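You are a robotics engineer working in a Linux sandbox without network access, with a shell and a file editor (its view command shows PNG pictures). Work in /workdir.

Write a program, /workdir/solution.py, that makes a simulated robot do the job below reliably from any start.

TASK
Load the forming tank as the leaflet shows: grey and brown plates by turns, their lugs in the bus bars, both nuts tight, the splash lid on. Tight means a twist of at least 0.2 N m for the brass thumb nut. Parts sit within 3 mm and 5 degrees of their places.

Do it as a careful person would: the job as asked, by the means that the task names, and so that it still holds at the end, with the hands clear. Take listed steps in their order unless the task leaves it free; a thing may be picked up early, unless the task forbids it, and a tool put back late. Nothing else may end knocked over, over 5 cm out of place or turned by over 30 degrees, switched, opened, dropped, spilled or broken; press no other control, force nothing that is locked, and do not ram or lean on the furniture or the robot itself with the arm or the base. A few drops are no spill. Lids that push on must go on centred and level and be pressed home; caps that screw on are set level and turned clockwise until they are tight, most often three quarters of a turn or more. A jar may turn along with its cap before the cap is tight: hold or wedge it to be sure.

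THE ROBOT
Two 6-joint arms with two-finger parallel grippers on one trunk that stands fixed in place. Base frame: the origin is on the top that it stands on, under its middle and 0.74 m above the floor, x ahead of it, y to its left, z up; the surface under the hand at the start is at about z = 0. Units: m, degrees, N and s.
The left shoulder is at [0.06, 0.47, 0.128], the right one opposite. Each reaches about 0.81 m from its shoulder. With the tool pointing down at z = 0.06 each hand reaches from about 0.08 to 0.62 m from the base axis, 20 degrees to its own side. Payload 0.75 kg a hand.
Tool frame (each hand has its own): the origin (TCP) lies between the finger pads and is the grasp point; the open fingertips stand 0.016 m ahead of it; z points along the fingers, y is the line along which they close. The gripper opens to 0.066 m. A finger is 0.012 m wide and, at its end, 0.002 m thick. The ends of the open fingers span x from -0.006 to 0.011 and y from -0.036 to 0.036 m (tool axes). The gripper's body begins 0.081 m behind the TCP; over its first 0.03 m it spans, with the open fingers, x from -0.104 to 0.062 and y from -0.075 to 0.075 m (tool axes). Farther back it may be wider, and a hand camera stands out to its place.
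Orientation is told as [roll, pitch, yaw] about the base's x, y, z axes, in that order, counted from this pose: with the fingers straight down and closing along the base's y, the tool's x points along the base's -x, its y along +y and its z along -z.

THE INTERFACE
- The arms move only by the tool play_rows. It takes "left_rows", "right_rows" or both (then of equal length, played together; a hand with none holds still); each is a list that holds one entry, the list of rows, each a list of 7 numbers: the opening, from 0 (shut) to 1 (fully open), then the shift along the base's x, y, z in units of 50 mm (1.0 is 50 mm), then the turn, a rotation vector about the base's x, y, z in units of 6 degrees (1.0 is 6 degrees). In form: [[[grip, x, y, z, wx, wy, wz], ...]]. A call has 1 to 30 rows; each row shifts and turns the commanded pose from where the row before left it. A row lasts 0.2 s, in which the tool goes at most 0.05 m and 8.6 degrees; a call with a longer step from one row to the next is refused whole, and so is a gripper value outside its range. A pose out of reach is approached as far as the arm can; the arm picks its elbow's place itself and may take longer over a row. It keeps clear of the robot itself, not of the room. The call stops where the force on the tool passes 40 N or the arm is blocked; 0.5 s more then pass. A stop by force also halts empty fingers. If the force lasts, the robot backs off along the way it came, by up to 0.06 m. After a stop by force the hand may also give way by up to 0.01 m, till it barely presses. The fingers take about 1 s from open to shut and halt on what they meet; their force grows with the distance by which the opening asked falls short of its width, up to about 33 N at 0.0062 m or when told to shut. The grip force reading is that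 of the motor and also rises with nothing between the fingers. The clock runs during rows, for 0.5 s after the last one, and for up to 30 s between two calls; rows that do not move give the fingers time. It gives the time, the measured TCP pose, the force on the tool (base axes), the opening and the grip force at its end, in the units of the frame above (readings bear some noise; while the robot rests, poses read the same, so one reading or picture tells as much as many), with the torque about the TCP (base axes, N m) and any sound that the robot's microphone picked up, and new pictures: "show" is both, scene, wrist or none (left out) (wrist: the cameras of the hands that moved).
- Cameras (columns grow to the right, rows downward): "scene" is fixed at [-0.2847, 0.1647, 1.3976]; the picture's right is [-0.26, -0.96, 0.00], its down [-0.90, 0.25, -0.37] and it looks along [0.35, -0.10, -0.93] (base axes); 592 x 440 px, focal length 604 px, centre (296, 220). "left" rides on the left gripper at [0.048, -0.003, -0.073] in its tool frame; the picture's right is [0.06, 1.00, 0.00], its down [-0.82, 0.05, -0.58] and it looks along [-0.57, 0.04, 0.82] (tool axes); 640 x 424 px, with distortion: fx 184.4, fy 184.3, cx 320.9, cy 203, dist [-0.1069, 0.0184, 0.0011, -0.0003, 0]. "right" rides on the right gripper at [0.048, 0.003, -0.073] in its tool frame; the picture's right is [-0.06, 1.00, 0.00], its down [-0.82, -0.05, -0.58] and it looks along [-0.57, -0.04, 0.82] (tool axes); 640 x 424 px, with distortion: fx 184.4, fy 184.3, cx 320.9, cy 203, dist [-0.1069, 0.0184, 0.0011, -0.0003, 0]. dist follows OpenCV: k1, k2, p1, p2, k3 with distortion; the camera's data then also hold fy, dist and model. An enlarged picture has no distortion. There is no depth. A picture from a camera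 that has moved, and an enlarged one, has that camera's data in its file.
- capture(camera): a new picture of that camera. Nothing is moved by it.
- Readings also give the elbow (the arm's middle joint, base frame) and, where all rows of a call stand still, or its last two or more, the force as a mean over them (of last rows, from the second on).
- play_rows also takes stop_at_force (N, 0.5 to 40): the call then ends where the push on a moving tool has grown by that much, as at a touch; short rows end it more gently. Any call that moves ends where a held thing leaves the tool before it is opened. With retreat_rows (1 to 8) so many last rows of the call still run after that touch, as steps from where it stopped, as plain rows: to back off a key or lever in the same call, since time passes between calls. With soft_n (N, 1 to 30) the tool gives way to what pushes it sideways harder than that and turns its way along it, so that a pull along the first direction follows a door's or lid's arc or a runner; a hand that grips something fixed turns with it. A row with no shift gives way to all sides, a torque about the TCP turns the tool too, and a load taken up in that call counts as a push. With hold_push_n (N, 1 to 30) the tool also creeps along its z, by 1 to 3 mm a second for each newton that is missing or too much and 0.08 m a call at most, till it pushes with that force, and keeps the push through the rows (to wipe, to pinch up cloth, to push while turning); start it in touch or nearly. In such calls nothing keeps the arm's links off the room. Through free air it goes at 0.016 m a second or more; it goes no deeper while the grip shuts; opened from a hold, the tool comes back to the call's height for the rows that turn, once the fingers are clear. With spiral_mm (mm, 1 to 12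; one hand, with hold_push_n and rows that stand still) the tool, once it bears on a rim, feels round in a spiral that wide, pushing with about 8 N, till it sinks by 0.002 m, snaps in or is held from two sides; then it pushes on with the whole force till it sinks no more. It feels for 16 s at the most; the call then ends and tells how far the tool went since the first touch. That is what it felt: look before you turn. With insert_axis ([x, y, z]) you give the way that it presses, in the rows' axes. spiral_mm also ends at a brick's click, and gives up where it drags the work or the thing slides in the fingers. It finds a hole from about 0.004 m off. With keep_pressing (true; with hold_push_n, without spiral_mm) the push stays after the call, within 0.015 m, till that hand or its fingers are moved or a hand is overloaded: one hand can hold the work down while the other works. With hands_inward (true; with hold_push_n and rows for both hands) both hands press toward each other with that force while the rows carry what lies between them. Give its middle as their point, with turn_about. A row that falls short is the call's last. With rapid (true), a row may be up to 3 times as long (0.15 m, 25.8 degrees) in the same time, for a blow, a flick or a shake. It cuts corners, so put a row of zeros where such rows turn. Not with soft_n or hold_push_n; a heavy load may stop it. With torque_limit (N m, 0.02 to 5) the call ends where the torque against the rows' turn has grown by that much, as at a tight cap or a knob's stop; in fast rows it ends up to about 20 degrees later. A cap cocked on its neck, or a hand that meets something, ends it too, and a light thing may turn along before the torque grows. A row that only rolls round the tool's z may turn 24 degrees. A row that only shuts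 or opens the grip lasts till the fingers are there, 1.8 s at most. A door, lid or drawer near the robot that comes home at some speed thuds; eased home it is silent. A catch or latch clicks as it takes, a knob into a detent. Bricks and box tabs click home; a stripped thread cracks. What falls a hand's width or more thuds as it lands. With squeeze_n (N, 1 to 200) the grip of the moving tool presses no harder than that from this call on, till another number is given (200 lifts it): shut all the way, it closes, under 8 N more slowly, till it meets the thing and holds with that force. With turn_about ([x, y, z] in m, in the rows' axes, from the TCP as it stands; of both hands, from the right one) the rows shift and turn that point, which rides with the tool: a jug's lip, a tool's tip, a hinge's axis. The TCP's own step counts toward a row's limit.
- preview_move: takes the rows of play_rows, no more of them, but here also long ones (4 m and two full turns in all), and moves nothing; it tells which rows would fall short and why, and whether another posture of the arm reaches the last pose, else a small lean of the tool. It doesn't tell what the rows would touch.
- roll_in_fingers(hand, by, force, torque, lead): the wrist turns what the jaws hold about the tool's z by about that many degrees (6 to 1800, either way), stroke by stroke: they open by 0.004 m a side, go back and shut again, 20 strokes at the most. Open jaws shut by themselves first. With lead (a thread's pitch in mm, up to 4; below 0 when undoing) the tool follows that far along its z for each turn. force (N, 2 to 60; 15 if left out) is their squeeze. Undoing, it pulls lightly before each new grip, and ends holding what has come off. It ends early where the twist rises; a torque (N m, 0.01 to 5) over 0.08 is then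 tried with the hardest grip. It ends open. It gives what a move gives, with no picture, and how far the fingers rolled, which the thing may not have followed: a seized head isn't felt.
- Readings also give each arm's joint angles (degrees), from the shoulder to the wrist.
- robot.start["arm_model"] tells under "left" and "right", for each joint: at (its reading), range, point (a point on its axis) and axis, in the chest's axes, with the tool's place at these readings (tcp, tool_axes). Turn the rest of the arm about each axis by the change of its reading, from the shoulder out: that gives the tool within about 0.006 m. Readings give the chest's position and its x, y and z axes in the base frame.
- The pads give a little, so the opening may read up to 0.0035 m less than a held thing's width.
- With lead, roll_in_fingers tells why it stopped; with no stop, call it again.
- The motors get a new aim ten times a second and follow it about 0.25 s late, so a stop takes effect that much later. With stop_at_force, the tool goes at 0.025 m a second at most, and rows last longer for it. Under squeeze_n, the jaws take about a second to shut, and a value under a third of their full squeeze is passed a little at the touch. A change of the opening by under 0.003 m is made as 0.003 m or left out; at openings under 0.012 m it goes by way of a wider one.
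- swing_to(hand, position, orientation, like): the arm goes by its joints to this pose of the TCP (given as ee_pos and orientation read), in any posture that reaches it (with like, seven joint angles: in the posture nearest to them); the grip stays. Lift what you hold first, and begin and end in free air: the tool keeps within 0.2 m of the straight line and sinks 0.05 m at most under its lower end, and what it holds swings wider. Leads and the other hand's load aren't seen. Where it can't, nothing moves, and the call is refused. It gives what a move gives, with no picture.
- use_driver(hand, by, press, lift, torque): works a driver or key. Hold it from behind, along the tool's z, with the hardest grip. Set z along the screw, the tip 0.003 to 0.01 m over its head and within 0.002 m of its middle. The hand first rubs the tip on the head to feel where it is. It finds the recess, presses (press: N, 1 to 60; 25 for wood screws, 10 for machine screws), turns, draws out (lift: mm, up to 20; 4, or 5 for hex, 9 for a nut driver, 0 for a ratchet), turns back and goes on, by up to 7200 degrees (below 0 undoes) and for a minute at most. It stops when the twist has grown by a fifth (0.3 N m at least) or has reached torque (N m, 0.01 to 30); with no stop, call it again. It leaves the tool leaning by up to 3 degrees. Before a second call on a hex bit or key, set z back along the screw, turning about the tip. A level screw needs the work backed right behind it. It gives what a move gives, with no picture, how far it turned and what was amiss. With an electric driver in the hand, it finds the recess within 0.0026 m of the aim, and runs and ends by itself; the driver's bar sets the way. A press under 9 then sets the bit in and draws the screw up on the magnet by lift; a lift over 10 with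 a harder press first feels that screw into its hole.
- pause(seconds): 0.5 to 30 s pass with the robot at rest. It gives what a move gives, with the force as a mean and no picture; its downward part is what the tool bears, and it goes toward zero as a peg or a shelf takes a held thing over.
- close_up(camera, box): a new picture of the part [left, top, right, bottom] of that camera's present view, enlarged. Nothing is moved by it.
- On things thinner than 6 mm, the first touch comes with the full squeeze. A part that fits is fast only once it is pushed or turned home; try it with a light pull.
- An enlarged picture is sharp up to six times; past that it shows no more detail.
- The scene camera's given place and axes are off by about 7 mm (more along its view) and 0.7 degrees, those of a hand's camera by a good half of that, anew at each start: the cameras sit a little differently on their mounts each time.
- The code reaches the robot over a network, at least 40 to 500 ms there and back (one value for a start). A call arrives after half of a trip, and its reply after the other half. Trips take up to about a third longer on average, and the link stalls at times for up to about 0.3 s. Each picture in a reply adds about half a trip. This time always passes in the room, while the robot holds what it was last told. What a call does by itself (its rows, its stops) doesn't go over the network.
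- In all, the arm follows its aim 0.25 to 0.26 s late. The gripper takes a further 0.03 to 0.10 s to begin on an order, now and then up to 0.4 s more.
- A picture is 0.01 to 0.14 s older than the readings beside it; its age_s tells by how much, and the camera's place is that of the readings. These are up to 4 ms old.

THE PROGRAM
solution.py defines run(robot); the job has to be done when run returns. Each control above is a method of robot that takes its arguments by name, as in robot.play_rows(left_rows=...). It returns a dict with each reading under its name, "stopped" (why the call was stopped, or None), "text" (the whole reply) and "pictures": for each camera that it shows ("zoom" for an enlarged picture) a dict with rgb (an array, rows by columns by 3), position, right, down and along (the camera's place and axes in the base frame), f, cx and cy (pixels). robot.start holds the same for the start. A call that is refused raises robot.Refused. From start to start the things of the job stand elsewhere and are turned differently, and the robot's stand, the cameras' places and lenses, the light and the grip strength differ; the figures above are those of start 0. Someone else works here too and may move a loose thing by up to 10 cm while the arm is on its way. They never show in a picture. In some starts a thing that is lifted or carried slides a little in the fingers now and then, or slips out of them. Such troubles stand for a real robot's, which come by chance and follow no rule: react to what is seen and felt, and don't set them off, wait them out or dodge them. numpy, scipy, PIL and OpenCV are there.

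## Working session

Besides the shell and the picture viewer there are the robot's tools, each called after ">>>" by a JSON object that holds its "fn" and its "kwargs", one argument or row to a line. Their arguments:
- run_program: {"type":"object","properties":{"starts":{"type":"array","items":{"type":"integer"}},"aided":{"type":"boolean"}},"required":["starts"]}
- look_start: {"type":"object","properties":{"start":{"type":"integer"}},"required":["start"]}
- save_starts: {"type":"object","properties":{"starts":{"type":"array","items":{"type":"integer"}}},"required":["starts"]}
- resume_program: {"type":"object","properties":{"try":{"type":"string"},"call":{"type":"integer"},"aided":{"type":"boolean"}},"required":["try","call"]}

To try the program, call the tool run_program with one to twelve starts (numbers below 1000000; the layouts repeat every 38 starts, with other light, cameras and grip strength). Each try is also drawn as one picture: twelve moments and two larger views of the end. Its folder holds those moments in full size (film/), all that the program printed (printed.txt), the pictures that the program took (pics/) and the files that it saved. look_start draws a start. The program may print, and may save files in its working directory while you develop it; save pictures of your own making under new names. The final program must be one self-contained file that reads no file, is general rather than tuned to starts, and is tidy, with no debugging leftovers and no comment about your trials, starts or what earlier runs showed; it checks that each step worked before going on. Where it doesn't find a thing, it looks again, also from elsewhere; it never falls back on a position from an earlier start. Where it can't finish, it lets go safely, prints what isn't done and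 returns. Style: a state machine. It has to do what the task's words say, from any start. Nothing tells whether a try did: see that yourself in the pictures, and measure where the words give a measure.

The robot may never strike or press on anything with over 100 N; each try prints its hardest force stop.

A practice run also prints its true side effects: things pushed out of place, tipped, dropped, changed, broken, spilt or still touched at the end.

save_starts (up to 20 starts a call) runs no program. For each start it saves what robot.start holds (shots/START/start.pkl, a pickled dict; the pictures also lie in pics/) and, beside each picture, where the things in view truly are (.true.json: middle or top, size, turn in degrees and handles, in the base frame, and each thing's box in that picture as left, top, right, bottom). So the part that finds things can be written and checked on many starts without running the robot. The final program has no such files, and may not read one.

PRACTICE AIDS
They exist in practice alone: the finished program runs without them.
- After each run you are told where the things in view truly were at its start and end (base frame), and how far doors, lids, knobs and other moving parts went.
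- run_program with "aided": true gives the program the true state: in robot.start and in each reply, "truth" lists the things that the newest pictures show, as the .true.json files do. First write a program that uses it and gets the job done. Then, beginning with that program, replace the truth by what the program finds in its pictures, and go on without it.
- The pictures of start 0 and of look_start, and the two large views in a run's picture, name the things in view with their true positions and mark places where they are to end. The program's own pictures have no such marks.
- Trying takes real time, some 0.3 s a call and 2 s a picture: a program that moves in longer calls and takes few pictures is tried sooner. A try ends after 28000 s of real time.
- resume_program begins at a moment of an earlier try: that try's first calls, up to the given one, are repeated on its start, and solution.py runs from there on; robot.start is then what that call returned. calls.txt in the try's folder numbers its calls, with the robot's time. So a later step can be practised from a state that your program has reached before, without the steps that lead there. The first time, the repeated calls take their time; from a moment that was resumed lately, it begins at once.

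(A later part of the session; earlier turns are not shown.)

```bash
cd /workdir; sed -n 275,635p p3.py
```

```text
            for T, length, width, bare in Plan(view, part.top * MM).blobs(colour):
                missing = part.length - length / MM
                sized = -25 < missing < (15 if whole else .55 * part.length) and width / MM < part.width + 25
                if sized and bare > .4 and np.linalg.norm(gap(T, view.T)[:2]) < SIGHT:
                    ends = np.linspace(-missing / 2, missing / 2, max(1, int(missing / 12) + 1)) * (missing > 12)
                    fits.append(max((Fit([view], part.shape, T @ pose((x * MM, 0, 0)), (6, 4, 3, .7, .7, 2.5))
                                     for x in ends), key=lambda f: f.score + part.cover([view], f.T)))
        seen = []
        for fit in sorted((f for f in fits if f.score > .5), key=lambda f: -f.score)[:len(parts)]:
            part = min((p for p in parts if p not in seen),
                       key=lambda p: .04 if p.T is None else np.linalg.norm(gap(p.T, fit.T)[:2]))
            part.T = fit.T
            seen.append(part)
        return seen

    def spot_fallen(self, part, arm, view):
        """Look closely at each patch of a dropped part's colour, and note whether and how the part lies there."""
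        kinds, found = [kind(part.colour) for kind in WAYS_TO_LIE[part.noun]], []
        others = [p.T for p in self.parts if p.colour == part.colour and p.T is not None]
        for floor in 0, RACK_RIM:
            for T, length, _, bare in Plan(view, floor + 12 * MM).blobs(part.colour):
                T, away = at_height(T, floor), [np.linalg.norm(gap(T, other)[:2]) for other in (view.T, *others)]
                unknown = away[0] < SIGHT and min(away[1:], default=1) > 20 * MM
                if unknown and abs(length / MM - part.length) < 25 and (on_rack(T) if floor else bare > .4):
                    close = [self.look(arm, apply(T, kinds[0].bounds(25 * MM)))]
                    for kind, yaw in product(kinds, kinds[0].turns):
                        fit = self.measure(kind, close, (6, 6, 1.5, .7, .7, 500 / part.length), T=T @ pose(R=turn(yaw)))
                        cover = kind.cover(close, fit.T)
                        if fit.score > .5 and fit.count > 30 and cover > .45:
                            found.append((fit.score + cover / 2 + kind.head_start, kind, at_height(fit.T, floor)))
        for kind in kinds: print('  lies', type(kind).__name__, np.array(max([(round(m, 2), *(T[:3, 3] / MM).round(), angles(T[:3, :3])[0].round()) for m, k, T in found if k is kind], default=0)))  #D
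        if found:
            _, kind, kind.T = max(found, key=lambda f: f[0])
            self.parts[self.parts.index(part)] = kind
        return found

    def confirm(self, part, arm):
        """Refine a loose part's pose from the hand above it, or lose it if it does not lie there any more."""
        for _ in range(3):
            view, before = self.look(arm), part.T
            fits = [self.measure(part, [view], (5, 4, 2, .7, .7, 2.5), T=before @ pose((x * part.length * MM, 0, 0)))
                    for x in (0, -.15, .15, -.3, .3)]
            view.screen += self.body()
            fit = max(fits, key=lambda f: f.score + part.cover([view], f.T) / 2 + .04 * (f is fits[0]))
            part.T, moved = fit.T, np.linalg.norm(gap(fit.T, before)[:2])
            print('confirm', np.round([f.score for f in fits], 2), np.round([part.cover([view], f.T) for f in fits], 2), (gap(fit.T, before) / UNIT).round(1))  #D
            if fit.score < .5 or part.cover([view], fit.T) < .45 or moved > 20 * MM:
                break
            if moved < 4 * MM:
                return
        self.lose(part, 'is gone from where it lay')

    def watch(self, part, region, arms=None):
        """Measure with the hands' cameras how a part sits in the fingers, and return how well it was seen."""
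        arm = part.holder
        self.feel(part)
        views = [self.look(a, region) for a in arms or (arm, self.other(arm))]
        about, T = apply(inv(part.in_hand), PINCH), arm.tool @ pinched(part.in_hand, self.move.grasp)
        fit = self.measure(part, views, part.play, about, T)
        for k in (3.5, 10):
            if k < 5 or fit.score < .6:
                slid = self.measure(part, views, np.multiply(part.play, (k, 1, k / 1.5, 1, min(k, 6), 1)), about, T)
                if slid.score > fit.score + .04:
                    print('SLID', k, round(fit.score, 2), round(slid.score, 2), (slid.x / UNIT).round(1))  #D
                    fit = slid
        if fit.score < .35:
            raise Trouble(f'the {part.name} is not seen in the hand')
        part.in_hand = inv(arm.tool) @ fit.T
        return fit.score

    def lug_evidence(self, plate, views, near):
        """Above zero if the views show a plate's lug on its +x side, below zero if on the other."""
        evidence = 0
        for view in views:
            view.screen = self.scenery(plate) + view.hands
            T = Fit([view], PLATE_BODY, near, (.7, 1.5, .5, 1.5, .5, .7)).T
            here, there = [Fit([view], LUG, T @ pose(R=turn(yaw)), (.4, .8, .4, .3, .2, .2), search=100) for yaw in (0, 180)]
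            evidence += here.score - there.score
        return evidence

    def survey(self, part):
        """Both hands' views of a part that rests in the tank."""
        region = apply(part.T, part.bounds(25 * MM))
        return [self.look(arm, region, without=part) for arm in self.arms]

    def orient(self, plate, views):
        """Turn a plate, so far known by its outline alone, to the side where the views show its lug."""
        evidence = self.lug_evidence(plate, views, plate.T)
        print(plate.colour, round(evidence, 2))  #D
        plate.T, plate.shape = plate.T @ pose(R=turn(180 * (evidence < 0))), PLATE

    def landings(self, plate):
        """(pose, sigma) for the ways in which a plate can come to rest below the spot where it was last known."""
        slots = [(p.T, TANK_RIM) for p in self.places if p.colour in RACKS]
        slots += [(T, RACK_RIM) for colour in RACKS for T in rack_slots(colour)]
        others = [p.T for p in self.parts if isinstance(p, Plate) and p.T is not None]
        for T, rim in slots:
            away = [np.linalg.norm(gap(T, other)[:2]) for other in (plate.last, *others)]
            if away[0] < 45 * MM and min(away[1:]) > SLOT_PITCH / 2:
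                yield T, (.7, 1, .5, 2, .5, .7)
                for way in (1, -1):
                    for pitch, x, depth in (11, 0, 20), (13, 0, 9), (20, 4, 13), (30, 13, 15), (42, 24, 14):
                        wedged = pose((-way * x * MM, 0, -depth * MM), turn(0, way * pitch))
                        yield at_height(T, rim) @ wedged, (3, 1, 4, 2, 4, 1)
                    for lean in (18, 33) * (rim == RACK_RIM):
                        yield at_height(T, rim) @ pose(R=turn(0, 0, way * lean)), (4, 8, 1, 7, 1, 4)

    # ------------------------------------------------------------ planning

    def next_place(self):
        return next((p for p in self.places if not p.done), None)

    def occupant(self, place):
        return next((p for p in self.parts if p.colour == place.colour and p.T is not None
                     and np.linalg.norm(gap(p.T, place.T)[:2]) < SLOT_PITCH / 2), None)

    def lookouts(self, part):
        """(arm, pose) from which to look for a loose part: above the spot where it was last known, then all round."""
        arms = self.arms[::1 if part.colour == 'blue' else -1]
        found = [(arm, hand_pose((x, arm.side * y, .22), arm.side * yaw)) for arm in arms for x, y, yaw in LOOKOUTS]
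        if part.last is not None:
            arm = self.arms[bool(part.last[1, 3] < 0)]
            spots = np.linspace(part.last[:2, 3], (0, arm.side * .29), 3, endpoint=False)
            found = [(arm, hand_pose((x, y, .22), -90 * arm.side)) for x, y in spots] + found
        return [(arm, T) for arm, T in found if arm.reaches(T) and self.crowding(HAND, [T]) < 5]

    def crowding(self, load, poses):
        """A cost that grows as the hand and its load come near the leaflet or the robot's body."""
        walls = self.leaflet + self.body()
        return sum(max(0, 30 - walls.distance(load.at(T)) / MM) ** 2 / 20 for T in poses)

    def pick_cost(self, arm, pick, lifted):
        strain = max(0, 50 - arm.joints(lifted)[2]) * .3 + max(0, abs(arm.joints(pick)[5]) - 60) * .02
        failures = sum(by is arm and np.abs(gap(T, pick) / UNIT).max() < 12 for by, T in self.failed_picks)
        return strain + self.crowding(HAND, [pick]) + 15 * failures

    def headroom(self, part, T, grasp, opening):
        """How far above its pose T the part must stay for the hand to keep clear of the things around."""
        around, hand = self.scenery(part), hand_shape(opening * MM, camera=True)
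        for lift in np.arange(0, 40, 2) * MM:
            if hand.at(shifted(T @ grasp, z=lift)).distance(around) > 1.5 * MM:
                break
        return lift

    @staticmethod
    def way_in(part, place, goal, arm):
        """The part's poses from the clear air down to the place's first opening."""
        near = at_height(goal, place.mouths[0] + 10 * MM)
        if not isinstance(part, Plate):
            return [at_height(near, ABOVE_ALL), near]
        over = at_height(near, LUG_TOP + 10 * MM)
        gate = shifted(over, y=arm.side * 66 * MM - over[1, 3], z=ABOVE_ALL - over[2, 3])
        return [over, near] if in_tank(part.T) else [gate, over, near]

    def plan(self, part, place, arms=None):
        """The best Move that takes the part from where it rests to the place, or None."""
        if isinstance(part, Stray):
            return self.plan_righting(part, place)
        moves = []
        for arm in arms or self.arms:
            for cost, yaw, tilt, offset in part.grips(arm):
                goal, hand = part.goal(place, yaw), hand_pose((0, 0, 0), yaw, -tilt)
                grasp = inv(goal) @ shifted(hand, *(goal[:3, 3] + np.array(offset) * MM - apply(hand, PINCH)))
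                way = [T @ grasp for T in self.way_in(part, place, goal, arm)]
                if not arm.reaches(goal @ grasp, *way):
                    continue
                strain = max(0, 50 - arm.joints(way[-1])[2]) * .3
                for spin in part.turns:
                    T = part.T @ pose(R=turn(spin))
                    pick, lifted = T @ grasp, at_height(T, part.carrying_height()) @ grasp
                    if arm.reaches(pick, lifted):
                        total = cost + strain + self.pick_cost(arm, pick, lifted)
                        moves.append(Move(total, arm, part, place, goal, grasp, spin))
        best = None
        for move in sorted(moves, key=lambda m: m.cost):
            if best and move.cost >= best.cost:
                break
            for move.opening in [part.taking] * (not in_tank(part.T)) + [part.leaving + 2]:
                taking = self.headroom(part, part.T @ pose(R=turn(move.spin)), move.grasp, move.opening)
                if not taking:
                    break
                move.cost += 2
            leaving = self.headroom(part, move.goal, move.grasp, part.leaving)
            squeeze = (3 * taking + (.4 if isinstance(part, Plate) else 3) * leaving) / MM
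            move.cost += squeeze
            if squeeze < 30 and leaving < 20 * MM and move.cost < (best.cost if best else 120):
                best = move
        return best

    def plan_relay(self, part, place):
        """A Move to a free slot from which the other arm can take the plate on."""
        options, start = [], part.T
        for via in self.places:
            if via.colour == place.colour and via is not place and not self.occupant(via):
                first = self.plan(part, via)
                part.T = via.T
                second = first and self.plan(part, place, [self.other(first.arm)])
                part.T = start
                if second:
                    options.append((first.cost + second.cost, first))
        return min(options, key=lambda o: o[0])[1] if options else None

    def plan_righting(self, part, place):
        """The best Move that sets a stray part upright on a rack, the hand leaning out over its edge, or None."""
        moves, around = [], self.scenery(part)
        opened, shut = [hand_shape(width * MM, camera=True, spacing=12) for width in (part.taking, part.thickness)]

        def has_room(hand, margin):
            return hand.edges[:, 0, 2].min() > 0 and hand.distance(around) > margin

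        for arm, (cost, grasp) in product(self.arms, part.grasps()):
            picks, puts = [], []
            for spin in part.turns:
                T = part.T @ pose(R=turn(spin))
                pick, lifted = T @ grasp, at_height(T, ABOVE_ALL) @ grasp
                if arm.reaches(pick, lifted) and has_room(opened.at(pick), 1.5 * MM):
                    picks.append((self.pick_cost(arm, pick, lifted), spin))
            for spot in rack_edges() if picks else ():
                way = [T @ grasp for T in part.way_upright(spot, grasp)]
                if arm.reaches(*way) and has_room(shut.at(way[-1]), -1.5 * MM):
                    swing = abs(np.diff([arm.joints(T) for T in way], axis=0)).max()
                    puts.append((swing / 5 + self.pick_cost(arm, way[-1], way[0]), spot))
            moves += [Move(cost + a + b, arm, part, place, spot, grasp, spin) for a, spin in picks for b, spot in puts]
        return min((m for m in moves if m.cost < 120), key=lambda m: m.cost, default=None)

    # ------------------------------------------------------------ moving

    def load(self, arm):
        return sum((p.shape.at(p.in_hand) for p in self.parts if p.holder is arm), HAND)

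    def clear(self, arm, T, height):
        """A pose of the hand, raised till it and its load are above a height."""
        return shifted(T, z=max(0, height - apply(T, self.load(arm).edges[:, 0])[:, 2].min()))

    def drive(self, arm, *poses):
        way = [T for T, before in zip(poses, (arm.tool, *poses)) if np.abs(gap(T, before) / UNIT).max() > 3]
        if way and not arm.go(*way):
            for part in self.parts:
                if part.holder is arm:
                    self.feel(part)
            raise Trouble(f'the {arm.name} arm was stopped on its way')

    def rise(self, arm, height=ABOVE_ALL):
        for _ in range(2):
            self.drive(arm, self.clear(arm, arm.tool, height))

    def travel(self, arm, *poses, height=ABOVE_ALL):
        """Rise clear of everything, cross to above the first pose and go on through the poses."""
        self.rise(arm, height)
        cross, open_air = self.clear(arm, poses[0], height), ((-.04, arm.side * .2), (.03, arm.side * .32))
        detours = [[]] + [[pose((*xy, T[2, 3]), T[:3, :3]) for T in (arm.tool, cross)] for xy in open_air]
        detour = min(detours, key=lambda via: 5 * len(via) + self.crowding(
            self.load(arm), [self.calibration.tool(arm.side, q) for q in arm.way([*via, cross], .04)]))
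        if detour: print('detour', detour[0][:3, 3])  #D
        self.drive(arm, *detour, cross, *poses)

    def stand_by(self, arm, post=None):
        post = hand_pose((0, arm.side * .29, .2), -90 * arm.side, -10) if post is None else post
        if (np.abs(gap(arm.tool, post)) > (.02, .02, .02, 6, 6, 6)).any():
            self.travel(arm, post)
        if arm.opening < FULL_OPENING:
            arm.grip(FULL_OPENING)

    def line_up(self, part, goal):
        """Bring the held part to a pose by sight."""
        arm, within = part.holder, np.array([*part.within, 3])
        region = apply(goal, part.bounds(25 * MM))
        for attempt in range(7):
            before = part.in_hand
            self.watch(part, region)
            part.in_hand = nudged(before, gap(part.in_hand, before) / (1 + (attempt > 1)))
            miss = gap(part.pose(), goal) / UNIT
            print('miss', miss.round(1))  #D
            leeway = 1 + max(0, attempt - 3) / 4
            if (abs(miss[:3]) < leeway * within).all() and abs(miss[3:]).max() < leeway * part.askew:
                return
            arm.settle(goal @ inv(part.in_hand), within * .7, part.in_hand[:3, 3], part.askew * .7, tries=7)
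        raise Trouble(f'the {part.name} cannot be lined up')

    @staticmethod
    def lower(part, goal, z):
        part.holder.go(at_height(goal, z) @ inv(part.in_hand), step=.007, touching=True)
        print('lower', round(z / MM), (gap(part.pose(), at_height(goal, z)) / UNIT).round(1), part.holder.force)  #D

    def enter(self, move, mouth):
        """Pass the held part through a narrow opening, and see that it went in. Later trials aim a little aside."""
        part = move.part
        for _ in range(4):
            goal = shifted(move.goal, *TRIAL_SHIFTS[move.trials % len(TRIAL_SHIFTS)])
            self.line_up(part, at_height(goal, mouth + part.hover))
            self.lower(part, goal, mouth - 11 * MM)
            self.watch(part, apply(part.pose(), part.bounds(25 * MM)))
            miss = gap(part.pose(), at_height(move.goal, mouth)) / UNIT
            depth = mouth - apply(part.pose(), part.bounds(0)[::2])[:, 2].max()
            print('entered', miss.round(1), round(-depth / MM, 1))  #D
            if depth > min(4.5 * MM, (mouth - goal[2, 3] - part.rest) / 2) and abs(miss[:2]).max() < 4:
                return
            move.trials += 1
            move.arm.go(shifted(move.arm.tool, z=mouth + part.hover - part.pose()[2, 3]), step=.01)
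        raise Trouble(f'the {part.name} does not go in')

    def draw_out(self, part):
        """Slide a part from under the overhanging foot of an arm."""
        points = apply(part.T, part.shape.edges[:, 0])[:, :2]
        for foot in apply(inv(self.calibration.station()), [(.06, .47, 0), (.06, -.47, 0)])[:, :2]:
            nearest = min(points - foot, key=np.linalg.norm)
            reach = np.linalg.norm(nearest)
            if reach < FOOT_RADIUS:
                part.T = shifted(part.T, *nearest * (FOOT_RADIUS / reach - 1), 2 * MM)
                part.holder.go(part.T @ inv(part.in_hand), step=.01, touching=True)

    # ------------------------------------------------------------ states: each returns the next one

    def find_tank(self):
        """Find the tank and the leaflet, and with them how far off each arm's readings are."""
        x, y = ((.29, .15), (.24, .12), (.33, .22))[self.setbacks() % 3]
        for arm in self.arms:
            arm.go(at_height(arm.tool, .3), inv(self.calibration.station()) @ hand_pose((x, arm.side * y, .3)))
        views = [arm.view() for arm in self.arms]
        for arm, view in zip(self.arms, views):
            view.T = arm.tool @ arm.mount
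            arm.table = view.table = table_tint(view)
            arm.mount = inv(Fit([view], finger_edges(arm.width), arm.tool, (3.5, 3.5, 3.5, .3, .3, .3)).T) @ view.T
            view.T, view.screen = arm.tool @ arm.mount, self.hands()
            tank, top = Plan(view, PEDESTAL_TOP).tank(), pose((0, 0, PEDESTAL_TOP))
            fit = Fit([view], self.scenery(), tank @ top, (6, 10, 15, 4, 4, 3), inv(top), search=30000)
            if fit.score < .5:
                raise Trouble(f'the {arm.name} hand does not see the tank')
            arm.found_at(inv(fit.T) @ arm.tool, fit.spread)
            view.T = arm.tool @ arm.mount
            view.screen = FIXTURES + hand_shape(arm.width).at(arm.tool).grown(2 * MM)
        fit = Fit(views, LEAFLET, pose((.25, 0, 0), turn(90)), (80, 40, 2, .5, .5, 10), search=20000)
        print('leaflet', np.round(fit.scores, 2), (fit.T[:3, 3] / MM).round(), angles(fit.T[:3, :3]).round())  #D
        self.leaflet = LEAFLET.at(fit.T).grown(5 * MM) if fit.score > .3 else Shape()
        return self.choose

    def count_plates(self):
        """See that each slot of a rack holds a plate, and which way its lug stands."""
        colour, views = self.uncounted[0], []
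        arm = self.arms[colour == 'brown']
        self.stand_by(self.other(arm))
        for y in (.36, .29):
            self.travel(arm, hand_pose((0, arm.side * y, .2), -90 * arm.side))
            view = self.look(arm)
            for loose in 'blue', 'red', 'green', 'brass':
                self.spot(loose, view)
            views.append(self.look(arm, apply(RACKS[colour][0], box(-50, 50, -90, 90, 0, 115) * MM)))
        plates = [p for p in self.parts if p.colour == colour]
        for plate in plates:
            plate.T = self.measure(plate, views, (.7, 1, .5, 2, .5, .7)).T
        for plate in plates:
            self.orient(plate, views)
        for plate in plates:
            score = self.measure(plate, views, (.7, 1, .5, 1, .5, .7)).score
            print('count', round(score, 2), round(plate.cover(views, plate.T), 2))  #D
            plate.loose = False
            if score < .45 or plate.cover(views, plate.T) < .5:
                self.forget(plate)
        self.uncounted.remove(colour)
        return self.choose
```

```bash
cd /workdir; cat p2.py
```

```text
# ---------------------------------------------------------------- the parts, the tank and the hand

SLOT_PITCH, RACK_PITCH = 16 * MM, 34 * MM
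TANK_FLOOR, TANK_RIM, LUG_TOP, STUD_TOP, PEDESTAL_TOP = 8 * MM, 92 * MM, 112 * MM, 130 * MM, 103 * MM
RACK_FLOOR, RACK_RIM = 6 * MM, 34 * MM
BAR_TOP, BLOCK_TOP, LID_SEAT, NUT_TOP = 119 * MM, 99 * MM, 91 * MM, 134 * MM
ABOVE_ALL = 146 * MM
POST_X, POST_Y = 27 * MM, 91 * MM
RACKS = {'grey': (pose((-5 * MM, 260 * MM, 0)), 5), 'brown': (pose((-5 * MM, -250 * MM, 0)), 4)}


def tank_shape():
    solids = [box(-56.2, 56.2, -120, 120, 0, 6)]
    for s in (-1, 1):
        solids += [box(s * 39.8, s * 45, -76, 76, 6, 91), box(-45, 45, s * 76, s * 103.8, 6, 91),
                   box(-18, 18, s * 82.5, s * 104, 91, 99.2)]
        for y in range(-72, 73, 16):
            solids.append(np.vstack([box(s * 32, s * 39.8, y - 6.15, y + 6.15, 6, 87.1),
                                     box(s * 32, s * 39.8, y - 3.25, y + 3.25, 6, 92)]))
        for t in (-1, 1):
            solids.append(box(s * 27 - 8.9, s * 27 + 8.9, t * 78, t * 104, 91, 102))
            solids.append(post(s * 27, t * 91, [(4, 102), (4, 129), (3, 130)] if s == t
                               else [(4, 102), (4, 115), (2, 120)]))
    return Shape(solids)


def rack_shape(slots):
    half = (slots - 1) * 17
    solids = [box(-45, 45, -half - 26, half + 26, 0, 3.6)]
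    solids += [box(s * 38.8, s * 42.5, -half - 14, half + 14, 3.6, 34) for s in (-1, 1)]
    ys = [-half - 14, *(y + d for y in range(-half, half + 1, 34) for d in (-3, 3)), half + 14]
    return Shape(solids + [box(-38.8, 38.8, a, b, 3.6, 33.5) for a, b in zip(ys[::2], ys[1::2])])


def finger_edges(width):
    """The straight edges of both fingers that a hand's own camera sees, in the tool's frame."""
    lines = [((-.5, 0, 16), (7.5, 0, 16)), ((-2.2, .15, 14), (-23.5, 6.2, -45)), ((8.9, 2.5, 14), (13.6, 13.2, -10))]
    marks = [((np.array(line) + (0, width / MM / 2, 0)) * (1, s, 1), (1, 0, 0)) for line in lines for s in (-1, 1)]
    return Shape(marks=marks, spacing=1.2)


def hand_shape(width, camera=False, spacing=None):
    """Fingers, rail, wrist and the block behind it, in the tool's frame; the camera only where asked for."""
    finger = [np.vstack([box(-1.5, 8.5, 0, 2, 16, 16), box(-23.5, 20.5, 6, 29, -45, -45)]),
              np.vstack([box(-23, 25, 5, 29, -41, -41), box(-25, 35, 6, 30, -85, -49)])]
    fingers = [(part + (0, width / MM / 2, 0)) * (1, s, 1) for part in finger for s in (-1, 1)]
    body = [box(-13, 13, -75, 75, -80, -72), box(-30, 25, -76, 76, -110, -80 if camera else -74),
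            box(-32, 32, -32, 32, -200, -110), box(-104, -30, -24, 24, -145, -85)]
    return Shape(fingers + body + [box(25, 62, -12, 12, -92, -66)] * camera, spacing=spacing)


TANK = tank_shape()
FIXTURES = sum((rack_shape(slots).at(T) for T, slots in RACKS.values()), TANK)
LUG = Shape([box(21.3, 32.7, -1.5, 1.5, 80, 104)], spacing=1.5)
PLATE_BODY = Shape([box(-38, 38, -1.5, 1.5, 0, 80)], spacing=1.5)
PLATE = PLATE_BODY + LUG
BAR = Shape([box(-103, -80, -8, 8, 0, 16), box(-80, 80, -8, 8, 0, 16), box(80, 103, -8, 8, 0, 16)],
            [(line, (0, 0, 1)) for x in (-91, 91) for line in ring(x, 0, 16, 4.8)], spacing=2)
NUT = Shape([post(0, 0, [(12.8, 4), (12.8, 15)], 24), post(0, 0, [(8.5, 0), (8.5, 4)], 16)],
            [(line, (0, 0, up)) for z, up in ((0, -1), (15, 1)) for line in ring(0, 0, z, 4.3)], spacing=1.5)
LID = Shape([box(-81, 81, -16.5, 16.5, 0, 4), box(-19.4, 19.4, -5.8, 5.8, 4, 39.7)], spacing=2)
HAND = hand_shape(40 * MM, camera=True, spacing=12)
LEAFLET = Shape([np.vstack([box(-210, 210, -96, 96, 0, 0), box(-210, 210, -52, -50, 265, 265)])])
ROBOT = Shape([post(0, 0, [(46, 0), (46, 40), (35, 90)]), post(0, 0, [(30, 90), (30, 400)])]
              + [post(60, y, [(118, 0), (118, 15), (88, 80), (88, 170)]) for y in (-470, 470)], spacing=None)


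# ---------------------------------------------------------------- colours

TINTS = {'blue': (115, 22, .2), 'red': (-8, 14, .6), 'green': (-126, 20, .36), 'brass': (-67, 12, .5),
         'grey': (-55, 10, .2), 'brown': (-39, 8, .42)}


def has_colour(tints, colour):
    hue, tolerance, least = TINTS[colour]
    red, blue = tints[..., 0], tints[..., 1]
    return (np.abs(wrap(np.degrees(np.arctan2(blue, red)) - hue)) < tolerance) & (np.hypot(red, blue) > least)


def table_tint(view):
    tints = view.tints()
    blueness = tints[..., 1] - tints[..., 0]
    return np.median(tints[(blueness > .08) & (blueness < .6) & (tints[..., 1] > .02) & (view.rgb[..., 1] > 70)], 0)


class Plan:
    """What a view shows of a level plane, seen from straight above."""
    CELL = 2 * MM

    def __init__(self, view, z, reach=.5):
        steps = np.arange(-reach, reach, self.CELL)
        x, y = np.meshgrid(view.T[0, 3] + steps, view.T[1, 3] + steps)
        self.points = np.stack([x, y, np.full_like(x, z)], -1)
        self.uv = view.project(self.points).astype(np.float32)
        self.seen = view.shows(self.points, 1) & (self.sample(view.rgb).max(-1) > 45)
        self.tints = self.sample(view.tints()) - view.table

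    def sample(self, image):
        return cv2.remap(image, self.uv, None, cv2.INTER_LINEAR)

    def mask(self, colour):
        return (has_colour(self.tints, colour) & self.seen).astype(np.uint8)

    def tank(self):
        """The tank's pose, as its four coloured pedestals tell it."""
        shares = {side: cv2.blur(self.mask(colour).astype(np.float32), (8, 11))
                  for side, colour in ((1, 'blue'), (-1, 'red'))}
        found = []
        for yaw in range(-30, 31, 2):
            total = 0
            for side, share in shares.items():
                for y, weight in ((-POST_Y, 1), (0, -2), (POST_Y, 1)):
                    dx, dy, _ = np.round(turn(yaw) @ (side * POST_X, y, 0) / self.CELL).astype(int)
                    total = total + weight * np.roll(share, (-dy, -dx), (0, 1))
            i = np.unravel_index(total.argmax(), total.shape)
            found.append((total[i], pose(self.points[i] * (1, 1, 0), turn(yaw))))
        return max(found, key=lambda f: f[0])[1]

    def blobs(self, colour):
        """(pose, length, width, share of bare table round it) for each patch of a colour."""
        mask = cv2.morphologyEx(self.mask(colour), cv2.MORPH_CLOSE, np.ones((3, 3)))
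        bare = np.linalg.norm(self.tints, axis=-1) < .1
        found = []
        for contour in cv2.findContours(mask, cv2.RETR_EXTERNAL, cv2.CHAIN_APPROX_SIMPLE)[0]:
            if cv2.contourArea(contour) < 25:
                continue
            centre, (a, b), yaw = cv2.minAreaRect(contour)
            around = np.zeros_like(mask)
            cv2.drawContours(around, [contour], 0, 1, 16)
            cv2.drawContours(around, [contour], 0, 0, 6)
            around = (around > 0) & (mask == 0) & self.seen
            T = pose((*(self.points[0, 0, :2] + np.array(centre) * self.CELL), 0), turn(yaw + 90 * (b > a)))
            found.append((T, max(a, b) * self.CELL, min(a, b) * self.CELL, bare[around].sum() / max(around.sum(), 1)))
        return found


# ---------------------------------------------------------------- the arms

DOWN = np.diag([-1.0, 1.0, -1.0])
UPPER_ARM, FOREARM, WRIST_TO_TCP = np.array([.0595, 0, .3]), .3, .2
FULL_OPENING = 66 * MM
PINCH = np.array([0, 0, 12]) * MM


def hand_pose(p, yaw=0.0, pitch=0.0, roll=0.0):
    return pose(p, turn(yaw, pitch, roll) @ DOWN)


def forward(side, q):
    """The tool's pose in the base frame for six joint angles; side is 1 for the left arm, -1 for the right."""
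    R = turn(-side * q[0], q[1])
    p = (.06, side * .47, .128) + R @ UPPER_ARM
    R = R @ turn(0, q[2])
    p = p + FOREARM * R[:, 2]
    R = R @ turn(-side * q[3], q[4]) @ turn(-side * q[5])
    return pose(p + WRIST_TO_TCP * R[:, 2], R)


def backward(side, T):
    """Joint angles for a pose; one that is too far away is met as nearly as a slightly bent elbow allows."""
    w = T[:3, 3] - WRIST_TO_TCP * T[:3, 2] - (.06, side * .47, .128)
    upper, crook = np.linalg.norm(UPPER_ARM), np.arctan2(UPPER_ARM[0], UPPER_ARM[2])
    bend = np.arccos(np.clip((w @ w - upper ** 2 - FOREARM ** 2) / (2 * upper * FOREARM), -1, .96))
    lean = np.arctan2(np.hypot(*w[:2]), w[2]) - np.arctan2(FOREARM * np.sin(bend), upper + FOREARM * np.cos(bend))
    waist, shoulder, elbow = np.degrees([np.arctan2(w[1], w[0]), lean - crook, bend + crook])
    M = turn(waist, shoulder + elbow).T @ T[:3, :3]
    wrist = np.degrees([np.arctan2(M[1, 2], M[0, 2]), np.arccos(np.clip(M[2, 2], -1, 1)), np.arctan2(M[2, 1], -M[2, 0])])
    return np.array([-side * waist, shoulder, elbow, -side * wrist[0], wrist[1], -side * wrist[2]])


class Calibration:
    """A running estimate of the tank's place (x, y, yaw) and of each joint's reading error."""
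    JOINT_DOUBT = [2, 2, 2, 3, 3, 3]

    def __init__(self):
        self.x = np.zeros(15)
        self.P = np.diag([500.0, 500, 10] + self.JOINT_DOUBT * 2) ** 2

    def forget(self, side):
        joints, none = self.JOINT_DOUBT, [0] * 6
        self.P = self.P + np.diag([5, 5, 1] + (joints + none if side > 0 else none + joints)) ** 2

    def station(self, x=None):
        x = self.x if x is None else x
        return pose((x[0] * MM, x[1] * MM, 0), turn(x[2]))

    def errors(self, side, x=None):
        return (self.x if x is None else x)[3:9] if side > 0 else (self.x if x is None else x)[9:]

    def tool(self, side, q, x=None):
        return inv(self.station(x)) @ forward(side, q + self.errors(side, x))

    def slopes(self, side, q):
        T = self.tool(side, q)
        return np.array([gap(self.tool(side, q, self.x + d), T) / UNIT for d in np.eye(15) * .01]).T / .01

    def doubt(self, side, q):
        H = self.slopes(side, q)
        return np.sqrt(np.diag(H @ self.P @ H.T))

    def learn(self, side, q, tool, spread):
        before = self.x
        for _ in range(2):
            H = self.slopes(side, q)
            noise = np.diag(spread ** 2 + np.array([1.2] * 3 + [.35] * 3) ** 2)
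            K = self.P @ H.T @ np.linalg.inv(H @ self.P @ H.T + noise)
            self.x = before + K @ (gap(tool, self.tool(side, q)) / UNIT + H @ (self.x - before))
        self.P = self.P - K @ H @ self.P + np.diag([0] * 3 + [.02] * 12) ** 2


class Arm:
    """One arm, moved by the true pose of its tool.

    Friction lets each joint trail its aim, so the aim is kept ahead of the wanted angle in the joint's way
    of travel (`lead`, from -1 to 1), on top of the steady sag.
    """
    LOWEST, HIGHEST = (-170, -100, 33, -170, 5, -168), (170, 67, 165, 170, 122, 168)
    MAST_DISTANCE = .09

    def __init__(self, robot, name, calibration):
        self.robot, self.name, self.calibration = robot, name, calibration
        self.side = 1 if name == 'left' else -1
        self.read(robot.start)
        self.opening = self.width
        self.fix, self.lead = np.zeros(6), np.zeros(6)
        self.aim = self.aim_for(self.q)
        self.wide = View(robot.start['pictures'][name])
        self.mount = inv(forward(self.side, self.q)) @ self.wide.given
        self.table = None

    def read(self, reply):
        self.q = np.delete(reply[self.name + '_joint angles'], 2)
        self.width = reply[self.name + '_grip_width']
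        self.force = np.array(reply[self.name + '_wrist_force'])
        self.torque = reply[self.name + '_moment'][2]

    @property
    def tool(self):
        return nudged(self.calibration.tool(self.side, self.q), self.fix)

    def found_at(self, tool, spread):
        self.calibration.learn(self.side, self.q, tool, spread)
        self.fix = gap(tool, self.calibration.tool(self.side, self.q))

    def joints(self, T):
        return backward(self.side, self.calibration.station() @ nudged(T, -self.fix)) - self.calibration.errors(self.side)

    def reaches(self, *poses):
        q = np.array([self.joints(T) for T in poses])
        shoulder = np.array([.06, self.side * .47])
        for T in poses:
            out = apply(self.calibration.station() @ T, (0, 0, -WRIST_TO_TCP))[:2] - shoulder
            if np.linalg.norm(shoulder + out * np.clip(-shoulder @ out / (out @ out), 0, 1)) < self.MAST_DISTANCE:
                return False
        return bool(((q > self.LOWEST) & (q < self.HIGHEST)).all())

    def aim_for(self, q):
        upper, fore = np.sin(np.radians([q[1] + 11, q[1] + q[2]]))
        sag = np.array([0, -.9 * upper - .7 * fore, -.6 * fore, 0, 0, 0])
        friction = np.array([.07, .1 + .4 * (upper + fore), .45, .12, .2, .15])
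        return forward(self.side, q + sag + self.lead * friction)

    def way(self, poses, step):
        """Joint angles row by row along straight lines through the poses, resting a row at each."""
        def spell(T):
            q, (yaw, pitch, roll) = self.joints(T), angles(T[:3, :3] @ DOWN)
            unwound = self.side * (q[5] - q[0])
            return np.r_[T[:3, 3], unwound + wrap(yaw - unwound), pitch, roll]

        corners, rows = [spell(T) for T in (self.tool, *poses)], []
        for a, b in zip(corners, corners[1:]):
            n = int(np.ceil(max(np.linalg.norm((b - a)[:3]) / step, np.linalg.norm((b - a)[3:]) / 7.5, 1)))
            rows += [self.joints(hand_pose(c[:3], *c[3:])) for c in np.linspace(a, b, n + 1)[1:]]
            rows.append(rows[-1])
        return rows

    def play(self, rows, **options):
        for first in range(0, len(rows), 30):
            reply = self.robot.play_rows(**{self.name + '_rows': [rows[first:first + 30]]}, **options)
            self.read(reply)
            if reply['stopped']:
                self.aim, self.lead = forward(self.side, self.q), np.zeros(6)
                break
            if 'out of reach' in reply['text']:
                self.aim = self.aim_for(self.q)
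        return reply

    def row(self, step=np.zeros(6)):
        return [min(self.opening / FULL_OPENING, 1.0), *map(float, np.r_[step[:3] / .05, step[3:] / 6])]

    def go(self, *poses, step=.04, touching=False, **options):
        """Move through the poses; False if the move was stopped."""
        rows, last = [], self.q
        for q in self.way(poses, step):
            self.lead = np.clip(self.lead + (q - last) / .1, -1, 1)
            aim = self.aim_for(np.minimum(q, (175, 69, 175, 175, 124, 175)))
            change = gap(aim, self.aim)
            n = int(max(np.linalg.norm(change[:3]) / .049, np.linalg.norm(change[3:]) / 8.5)) + 1
            rows += [self.row(change / n)] * n
            self.aim, last = aim, q
        if self.play(rows, **options)['stopped']:
            return False
        if not touching:
            lag = gap(self.aim_for(self.q), self.aim)
            self.aim = nudged(self.aim, lag * (.6 if np.linalg.norm(lag[:3]) < 8 * MM else 1))
        return True

    def settle(self, T, within=(1.5, 1.5, 3), point=(0, 0, 0), tilt=1.0, tries=4, push=40):
        """Nudge the tool until a point on it is within so many mm of where pose T puts it, or it bears on something."""
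        for attempt in range(tries + 1):
            miss = apply(self.tool, point) - apply(T, point)
            if (abs(miss) < np.array(within) * MM).all() and abs(gap(self.tool, T)[3:]).max() < tilt:
                return True
            if attempt < tries and self.force[2] < push:
                self.go(T, step=.01)
        return False

    def roll(self, angle, rate=22.0, **options):
        """Turn the wrist alone about the tool's z, so many degrees a row; False if that was stopped."""
        n = int(np.ceil(abs(angle) / rate))
        step = np.r_[0, 0, 0, self.aim[:3, 2] * angle / n]
        self.aim = nudged(self.aim, step * n)
        return not self.play([self.row(step)] * n, **options)['stopped']

    def grip(self, opening, **options):
        self.opening = opening
        self.play([self.row()] * 2, **options)

    def view(self, points=None):
        """A new picture from the hand's camera: all of it, or enlarged to the part that holds the points."""
        self.wide.T = self.tool @ self.mount
        if points is None:
            view = View(self.robot.capture(camera=self.name)['pictures'][self.name])
        else:
            C = apply(inv(self.wide.T), points)
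            C[:, 2] = np.maximum(C[:, 2], np.hypot(C[:, 0], C[:, 1]) / 2)
            uv = self.wide.project(apply(self.wide.T, C)).clip(0, self.wide.size)
            half = self.wide.size * np.clip((np.ptp(uv, axis=0) / self.wide.size).max() / 2, .09, .5)
            middle = ((uv.min(0) + uv.max(0)) / 2).clip(half, self.wide.size - half)
            frame = [int(v) for v in (*(middle - half), *(middle + half))]
            view = View(self.robot.close_up(camera=self.name, box=frame)['pictures']['zoom'])
        view.T, view.table = self.wide.T, self.table
        return view
```

```bash
cd /workdir; cat p1.py; sed -n 635,660p p3.py
```

```text
"""Load the forming tank: plates, bus bars, thumb nuts and splash lid.

The arms are soft and their readings are some degrees off, so all fine work goes by sight. Edge models
of the parts are fitted to the hand cameras' pictures: the tank tells where a hand truly is, and the idle
hand watches from the side while a part is lined up. Poses are 4x4 matrices in the tank's frame (origin on
the table under its middle, x from the red to the blue side), in m; the parts' drawings are in mm.
"""
from itertools import product

import cv2
import numpy as np
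from scipy.spatial import ConvexHull
from scipy.spatial.transform import Rotation

MM = 0.001
UNIT = np.array([MM, MM, MM, 1, 1, 1])


# ---------------------------------------------------------------- poses

def pose(p=(0, 0, 0), R=None):
    T = np.eye(4)
    T[:3, 3] = p
    if R is not None:
        T[:3, :3] = R
    return T


def turn(yaw=0.0, pitch=0.0, roll=0.0):
    return Rotation.from_euler('ZYX', [yaw, pitch, roll], degrees=True).as_matrix()


def angles(R):
    return Rotation.from_matrix(R).as_euler('ZYX', degrees=True)


def rotvec(R):
    return Rotation.from_matrix(R).as_rotvec(degrees=True)


def inv(T):
    return pose(-T[:3, :3].T @ T[:3, 3], T[:3, :3].T)


def apply(T, P):
    return np.asarray(P, float) @ T[:3, :3].T + T[:3, 3]


def twist(x):
    """The pose for a shift (m) and a rotation vector (degrees)."""
    return pose(x[:3], Rotation.from_rotvec(x[3:], degrees=True).as_matrix())


def gap(A, B):
    """Shift and rotation vector that take pose B to pose A."""
    return np.r_[A[:3, 3] - B[:3, 3], rotvec(A[:3, :3] @ B[:3, :3].T)]


def nudged(T, x):
    """The pose that differs from T by the gap x."""
    return pose(T[:3, 3] + x[:3], twist(x)[:3, :3] @ T[:3, :3])


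def shifted(T, x=0.0, y=0.0, z=0.0):
    return pose((x, y, z)) @ T


def raised(T, mm):
    return T @ pose((0, 0, mm * MM))


def at_height(T, z):
    return shifted(T, z=z - T[2, 3])


def wrap(angle, period=360.0):
    return (angle + period / 2) % period - period / 2


# ---------------------------------------------------------------- edge models

def box(x0, x1, y0, y1, z0, z1):
    return np.array([[x, y, z] for x in (x0, x1) for y in (y0, y1) for z in (z0, z1)], float)


def post(x, y, rings, sides=12):
    a = np.arange(sides) * 2 * np.pi / sides
    return np.vstack([np.c_[x + r * np.cos(a), y + r * np.sin(a), np.full(sides, z)] for r, z in rings])


def ring(x, y, z, radius):
    corners = post(x, y, [(radius, z)], 16)
    return list(zip(corners, np.roll(corners, 1, 0)))


class Shape:
    """Convex solids and marks on them, with points sampled along all edges.

    A row of `edges` holds a point, the edge's direction and the normals of the two faces that meet there.
    """

    def __init__(self, solids=(), marks=(), spacing=3.0):
        self.hulls, rows = [], []

        def sample(a, b, n1, n2):
            length = np.linalg.norm(b - a)
            n = max(1, round(length / (spacing * max(1, np.sqrt(length / 25)))))
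            rows.extend([(a + (b - a) * t) * MM, (b - a) / length, n1, n2] for t in (np.arange(n) + .5) / n)

        for corners in solids:
            hull = ConvexHull(corners)
            normals = hull.equations[:, :3]
            self.hulls.append(np.unique(hull.equations.round(5), axis=0) * [1, 1, 1, MM])
            for i, k in np.argwhere(hull.neighbors > np.arange(len(normals))[:, None]):
                j = hull.neighbors[i, k]
                if spacing and normals[i] @ normals[j] < 0.9995:
                    sample(*corners[np.delete(hull.simplices[i], k)], normals[i], normals[j])
        for (a, b), normal in marks:
            sample(np.array(a, float), np.array(b, float), normal, normal)
        self.edges = np.array(rows, float).reshape(-1, 4, 3)

    def at(self, T):
        moved = Shape()
        moved.edges = self.edges @ T[:3, :3].T
        moved.edges[:, 0] += T[:3, 3]
        moved.hulls = [planes @ inv(T) for planes in self.hulls]
        return moved

    def __add__(self, other):
        both = Shape()
        both.edges = np.concatenate([self.edges, other.edges])
        both.hulls = self.hulls + other.hulls
        return both

    def grown(self, margin):
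        bigger = Shape()
        bigger.hulls = [planes - (0, 0, 0, margin) for planes in self.hulls]
        return bigger

    def distance(self, other):
        """Roughly how far the other shape's edges stay from these solids; below zero where they cut in."""
        points = other.edges[:, 0]
        return min((points @ planes[:, :3].T + planes[:, 3]).max(1).min() for planes in self.hulls)

    def hides(self, eye, points):
        """Which of the points lie in or behind one of the solids."""
        if not self.hulls or not len(points):
            return np.zeros(len(points), bool)
        planes = np.vstack(self.hulls).astype(np.float32)
        first = np.cumsum([0] + [len(h) for h in self.hulls[:-1]])
        near = planes[:, :3] @ eye.astype(np.float32) + planes[:, 3]
        far = points.astype(np.float32) @ planes[:, :3].T + planes[:, 3]
        t = near / np.where(near == far, 1e-9, near - far)
        enter = np.maximum.reduceat(np.where(near > 0, np.where(far > 0, 2, t), 0), first, axis=1)
        leave = np.minimum.reduceat(np.where((near <= 0) & (far > 0), t, 1), first, axis=1)
        return (enter < leave).any(1)


# ---------------------------------------------------------------- pictures and fitting

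class View:
    """A picture, the camera's pose, the table's tint in it, and what stands in front of the things looked for."""

    def __init__(self, picture):
        self.rgb = picture['rgb']
        self.f, self.centre = picture['f'], np.array([picture['cx'], picture['cy']])
        self.dist = picture.get('dist')
        self.size = np.array(self.rgb.shape[1::-1])
        axes = np.array([picture['right'], picture['down'], picture['along']]).T
        self.given = pose(picture['position'], Rotation.from_matrix(axes).as_matrix())
        self.T = self.given
        self.screen = self.hands = Shape()
        self.table = self._tints = self._gradients = self._edge_maps = None

    def project(self, points):
        C = apply(inv(self.T), points)
        xy = C[..., :2] / np.maximum(C[..., 2:], 1e-4)
        if self.dist is not None:
            k1, k2, p1, p2, k3 = self.dist
            x, y = xy[..., 0], xy[..., 1]
            r2 = x * x + y * y
            gain = 1 + r2 * (k1 + r2 * (k2 + r2 * k3))
            xy = np.stack([x * gain + 2 * p1 * x * y + p2 * (r2 + 2 * x * x),
                           y * gain + p1 * (r2 + 2 * y * y) + 2 * p2 * x * y], -1)
        return self.centre + self.f * xy

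    def shows(self, points, margin=4):
        C = apply(inv(self.T), points)
        uv = self.project(points)
        ahead = (C[..., 2] > 0.015) & (np.hypot(C[..., 0], C[..., 1]) < 2.2 * C[..., 2])
        return ahead & (uv > margin).all(-1) & (uv < self.size - 1 - margin).all(-1)

    def gradients(self):
        if self._gradients is None:
            smooth = cv2.GaussianBlur(np.log(self.rgb.astype(np.float32) + 40), (0, 0), 0.9)
            self._gradients = [cv2.Sobel(smooth, -1, *d, ksize=3, scale=1 / 8) for d in ((1, 0), (0, 1))]
        return self._gradients

    def tints(self):
        """Red and blue against green, as logarithms: much the same in light and shade."""
        if self._tints is None:
            log = np.log(cv2.GaussianBlur(self.rgb.astype(np.float32), (0, 0), .8) + 8)
            self._tints = log[..., [0, 2]] - log[..., 1:2]
        return self._tints

    def edge_maps(self):
        """For each of eight directions, how near a pixel is to an edge that runs that way."""
        if self._edge_maps is None:
            maps = []
            for a in np.arange(8, dtype=np.float32) * np.float32(np.pi / 8):
                e = edge_strength(*self.gradients(), np.cos(a), np.sin(a))
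                e = cv2.GaussianBlur(cv2.dilate(e / (e + FAINT_EDGE), np.ones((3, 3))), (0, 0), 1.5)
                maps.append(e - 0.7 * cv2.blur(e, (25, 25)))
            self._edge_maps = np.array(maps)
        return self._edge_maps

    def colours(self, points):
        """The tints, as against the table's, at those of the points that show."""
        points = points[self.shows(points)]
        u, v = self.project(points[~self.screen.hides(self.T[:3, 3], points)]).round().astype(int).T
        return self.tints()[v, u] - self.table

    def outline(self, shape, T):
        """The edge points that show when the shape has pose T: their places on it, and their directions."""
        P, D, n1, n2 = shape.edges.transpose(1, 0, 2)
        eye = apply(inv(T), self.T[:3, 3])
        sight = (eye - P) / np.linalg.norm(eye - P, axis=1)[:, None]
        front1, front2, bend = (sight * n1).sum(1) >= 0, (sight * n2).sum(1) >= 0, (n1 * n2).sum(1)
        drawn = (front1 ^ front2) | (front1 & ((bend < 0.8) | (bend > 0.9999)))
        i = np.flatnonzero(drawn & (np.abs((sight * D).sum(1)) < 0.992) & self.shows(apply(T, P)))
        outside = P[i] + 0.15 * MM * (n1[i] + n2[i])
        i = i[~shape.hides(eye, outside) & ~self.screen.hides(self.T[:3, 3], apply(T, outside))]
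        uv, normal = self.trace(T, P[i], D[i])
        i = i[np.unique(np.c_[uv // 4, abs(normal[:, 0]) > .7], axis=0, return_index=True)[1]]
        return P[i], D[i]

    def trace(self, T, P, D):
        """Pixels and edge normals of an outline."""
        uv = self.project(apply(T, P))
        along = self.project(apply(T, P + MM * D)) - uv
        along /= np.linalg.norm(along, axis=1)[:, None] + 1e-12
        return uv, along[:, ::-1] * [-1, 1]

    def edges_near(self, uv, normal, reach):
        """Offsets (pixels along each normal) and weights of the four best edges near each point."""
        steps = np.arange(-reach, reach + .01, .5)
        line = uv[:, None] + steps[:, None] * normal[:, None]
        along = (normal[:, ::-1] * [1, -1])[:, None]
        gx, gy = [sum(cv2.remap(g, (line + d * along).astype(np.float32), None, cv2.INTER_LINEAR)
                      for d in (-2, 0, 2)) / 3 for g in self.gradients()]
        e = np.sqrt(edge_strength(gx, gy, normal[:, 0, None, None], normal[:, 1, None, None]))
        before, here, after = e[:, :-2], e[:, 1:-1], e[:, 2:]
        peak = (here > before) & (here >= after)
        offset = steps[1:-1] + .25 * (before - after) / np.where(peak, before - 2 * here + after, -1)
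        weight = peak * here ** 2 / (here ** 2 + FAINT_EDGE)
        best = np.argsort(-weight * np.exp(-.5 * (offset / reach) ** 2), axis=1)[:, :4]
        return np.take_along_axis(offset, best, 1), np.take_along_axis(weight, best, 1)


FAINT_EDGE = 0.015 ** 2


def edge_strength(gx, gy, nx, ny):
    across, along = gx * nx + gy * ny, gy * nx - gx * ny
    return np.maximum((across * across - 3 * along * along).sum(-1), 0)


class Fit:
    """The pose A * twist(x) * B at which a shape's edges best match the views.

    sigma (three in mm, three in degrees) tells how far x may be from zero. `score` is the share of the
    outline that was found, `count` its number of points, and `spread` the uncertainty that is left.
    """

    def __init__(self, views, shape, A, sigma, B=np.eye(4), search=1500):
        self.A, self.B = A, B
        self.sigma = np.array(sigma, float) * UNIT
        self.x, self.score, self.count, self.spread = np.zeros(6), 0.0, 0, np.array(sigma, float)
        self.scores = [0.0] * len(views)  #D
        if self.look(views, shape):
            starts = [self.x] + (self.search(search) if search else [])
            self.x = max((self.refine(x, (4, 2, 1)) for x in starts),
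                         key=lambda r: r[1].mean() - .002 * ((r[0] / self.sigma) ** 2).sum())[0]
            if self.look(views, shape):
                self.x, found, cov = self.refine(self.x, (1.5, .8))
                self.score, self.count = found.mean(), len(found)
                self.spread = np.sqrt(np.diag(cov)) * sigma
                parts = np.split(found, np.cumsum([len(P) for _, P, _ in self.outlines])[:-1])  #D
                by_view = {view: part.mean() for (view, _, _), part in zip(self.outlines, parts)}  #D
                self.scores = [by_view.get(view, 0.0) for view in views]  #D
        self.T = self.pose(self.x)

    def pose(self, x):
        return self.A @ twist(x) @ self.B

    def look(self, views, shape):
        outlines = [(view, *view.outline(shape, self.pose(self.x))) for view in views]
        self.outlines = [o for o in outlines if len(o[1]) >= 8]
        return bool(self.outlines)

    def search(self, count):
        """A few distinct, promising values of x, found by breeding random ones."""
        rng = np.random.default_rng(0)
        samples = []
        for view, P, D in self.outlines:
            some = rng.permutation(len(P))[:200]
            normal = view.trace(self.pose(self.x), P[some], D[some])[1]
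            direction = np.round(np.arctan2(normal[:, 1], normal[:, 0]) * 8 / np.pi).astype(int) % 8
            samples.append((view, apply(self.B, P[some]), direction))

        def pixels(X, view, P):
            R = self.A[:3, :3] @ Rotation.from_rotvec(X[:, 3:], degrees=True).as_matrix()
            return view.project(P @ R.transpose(0, 2, 1) + apply(self.A, X[:, None, :3]))

        def best(X, n):
            merit = -.002 * len(samples) * ((X / self.sigma) ** 2).sum(1)
            for view, P, direction in samples:
                uv = pixels(X, view, P).round()
                inside = uv.clip(0, view.size - 1).astype(int)
                hits = view.edge_maps()[direction, inside[..., 1], inside[..., 0]]
                merit += (hits * (inside == uv).all(-1)).mean(1)
            return X[np.argsort(-merit)[:n]]

        X = rng.normal(size=(count, 6)) * self.sigma
        for spread in (.45, .3, .2, .12, .07):
            X = best(X, count // 25)
            X = np.vstack([X, np.repeat(X, 12, 0) + rng.normal(size=(12 * len(X), 6)) * self.sigma * spread])
        X = best(X, count // 10)
        places = np.concatenate([pixels(X, view, P[:30]) for view, P, _ in samples], 1)
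        kept = []
        for k in range(len(X)):
            if all(np.abs(places[k] - places[j]).mean() > 2 for j in kept):
                kept.append(k)
        return list(X[kept[:4]])

    def refine(self, x, widths):
        """Draw the outline onto nearby edges, letting each point choose among them ever more narrowly."""
        for width in widths:
            traces = [(view, P, *view.trace(self.pose(x), P, D)) for view, P, D in self.outlines]
            near = [view.edges_near(uv, normal, max(3, 2.5 * width)) for view, _, uv, normal in traces]
            offset, weight = map(np.vstack, zip(*near))
            J = np.array([np.concatenate([((view.project(apply(self.pose(x + d), P)) - uv) * normal).sum(1)
                                          for view, P, uv, normal in traces])
                          for d in np.diag(self.sigma * 1e-3)]).T / 1e-3
            step = np.zeros(6)
            for _ in range(6):
                miss = offset - (J @ step)[:, None]
                belief = weight * np.exp(-.5 * (miss / width) ** 2)
                trust = 1 / (belief.sum(1) + .25) / (2 * max(width, 1)) ** 2
                H = (J.T * (trust * belief.sum(1))) @ J + np.eye(6)
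                step += np.linalg.solve(H, J.T @ (trust * (belief * miss).sum(1)) - x / self.sigma - step)
            x = x + step * self.sigma
        found = (weight * np.exp(-.5 * (offset - (J @ step)[:, None]) ** 2)).max(1)
        return x, found, np.linalg.inv(H)

    def find_plate(self):
        """Look round the spot where a plate was last known, and find how it rests now."""
        plate, views = next(p for p in self.parts if isinstance(p, Plate) and p.T is None), []
        region = apply(at_height(pose(plate.last[:3, 3]), 0), box(-70, 70, -90, 90, 0, 130) * MM)
        aside = (0, -.04, .03)[self.setbacks() % 3]
        for arm in self.arms:
            y = arm.side * plate.last[1, 3]
            for behind in (.11, .05) * bool(y > -.1):
                self.stand_by(self.other(arm))
                self.stand_by(arm, hand_pose((aside, arm.side * (np.clip(y, .17, .33) + behind), .2), -90 * arm.side))
                views.append(self.look(arm, region))
        plate.shape = PLATE_BODY
        fits = [self.measure(plate, views, sigma, T=T) for T, sigma in self.landings(plate)]
        fits = sorted((f for f in fits if f.score > .45 and plate.cover(views, f.T) > .5), key=lambda f: f.score)[-6:]
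        for f in sorted(fits, key=lambda f: -f.score)[:4]: print('  landing', round(f.score, 2), round(plate.cover(views, f.T), 2), (f.T[:3, 3] / MM).round(), angles(f.T[:3, :3]).round())  #D
        if not fits:
            raise Trouble(f'the {plate.name} is not found')
        merits = [f.score + plate.cover(views, f.T) / 2 + abs(self.lug_evidence(plate, views, f.T)) / 5 for f in fits]
        plate.T, plate.loose = fits[np.argmax(merits)].T, False
        self.orient(plate, views)
        plate.seated = any(p.colour == plate.colour and is_home(plate.T, p.T) for p in self.places)
        return self.choose

    def choose(self):
        """Decide what to do next, and with which arm and grip."""
```

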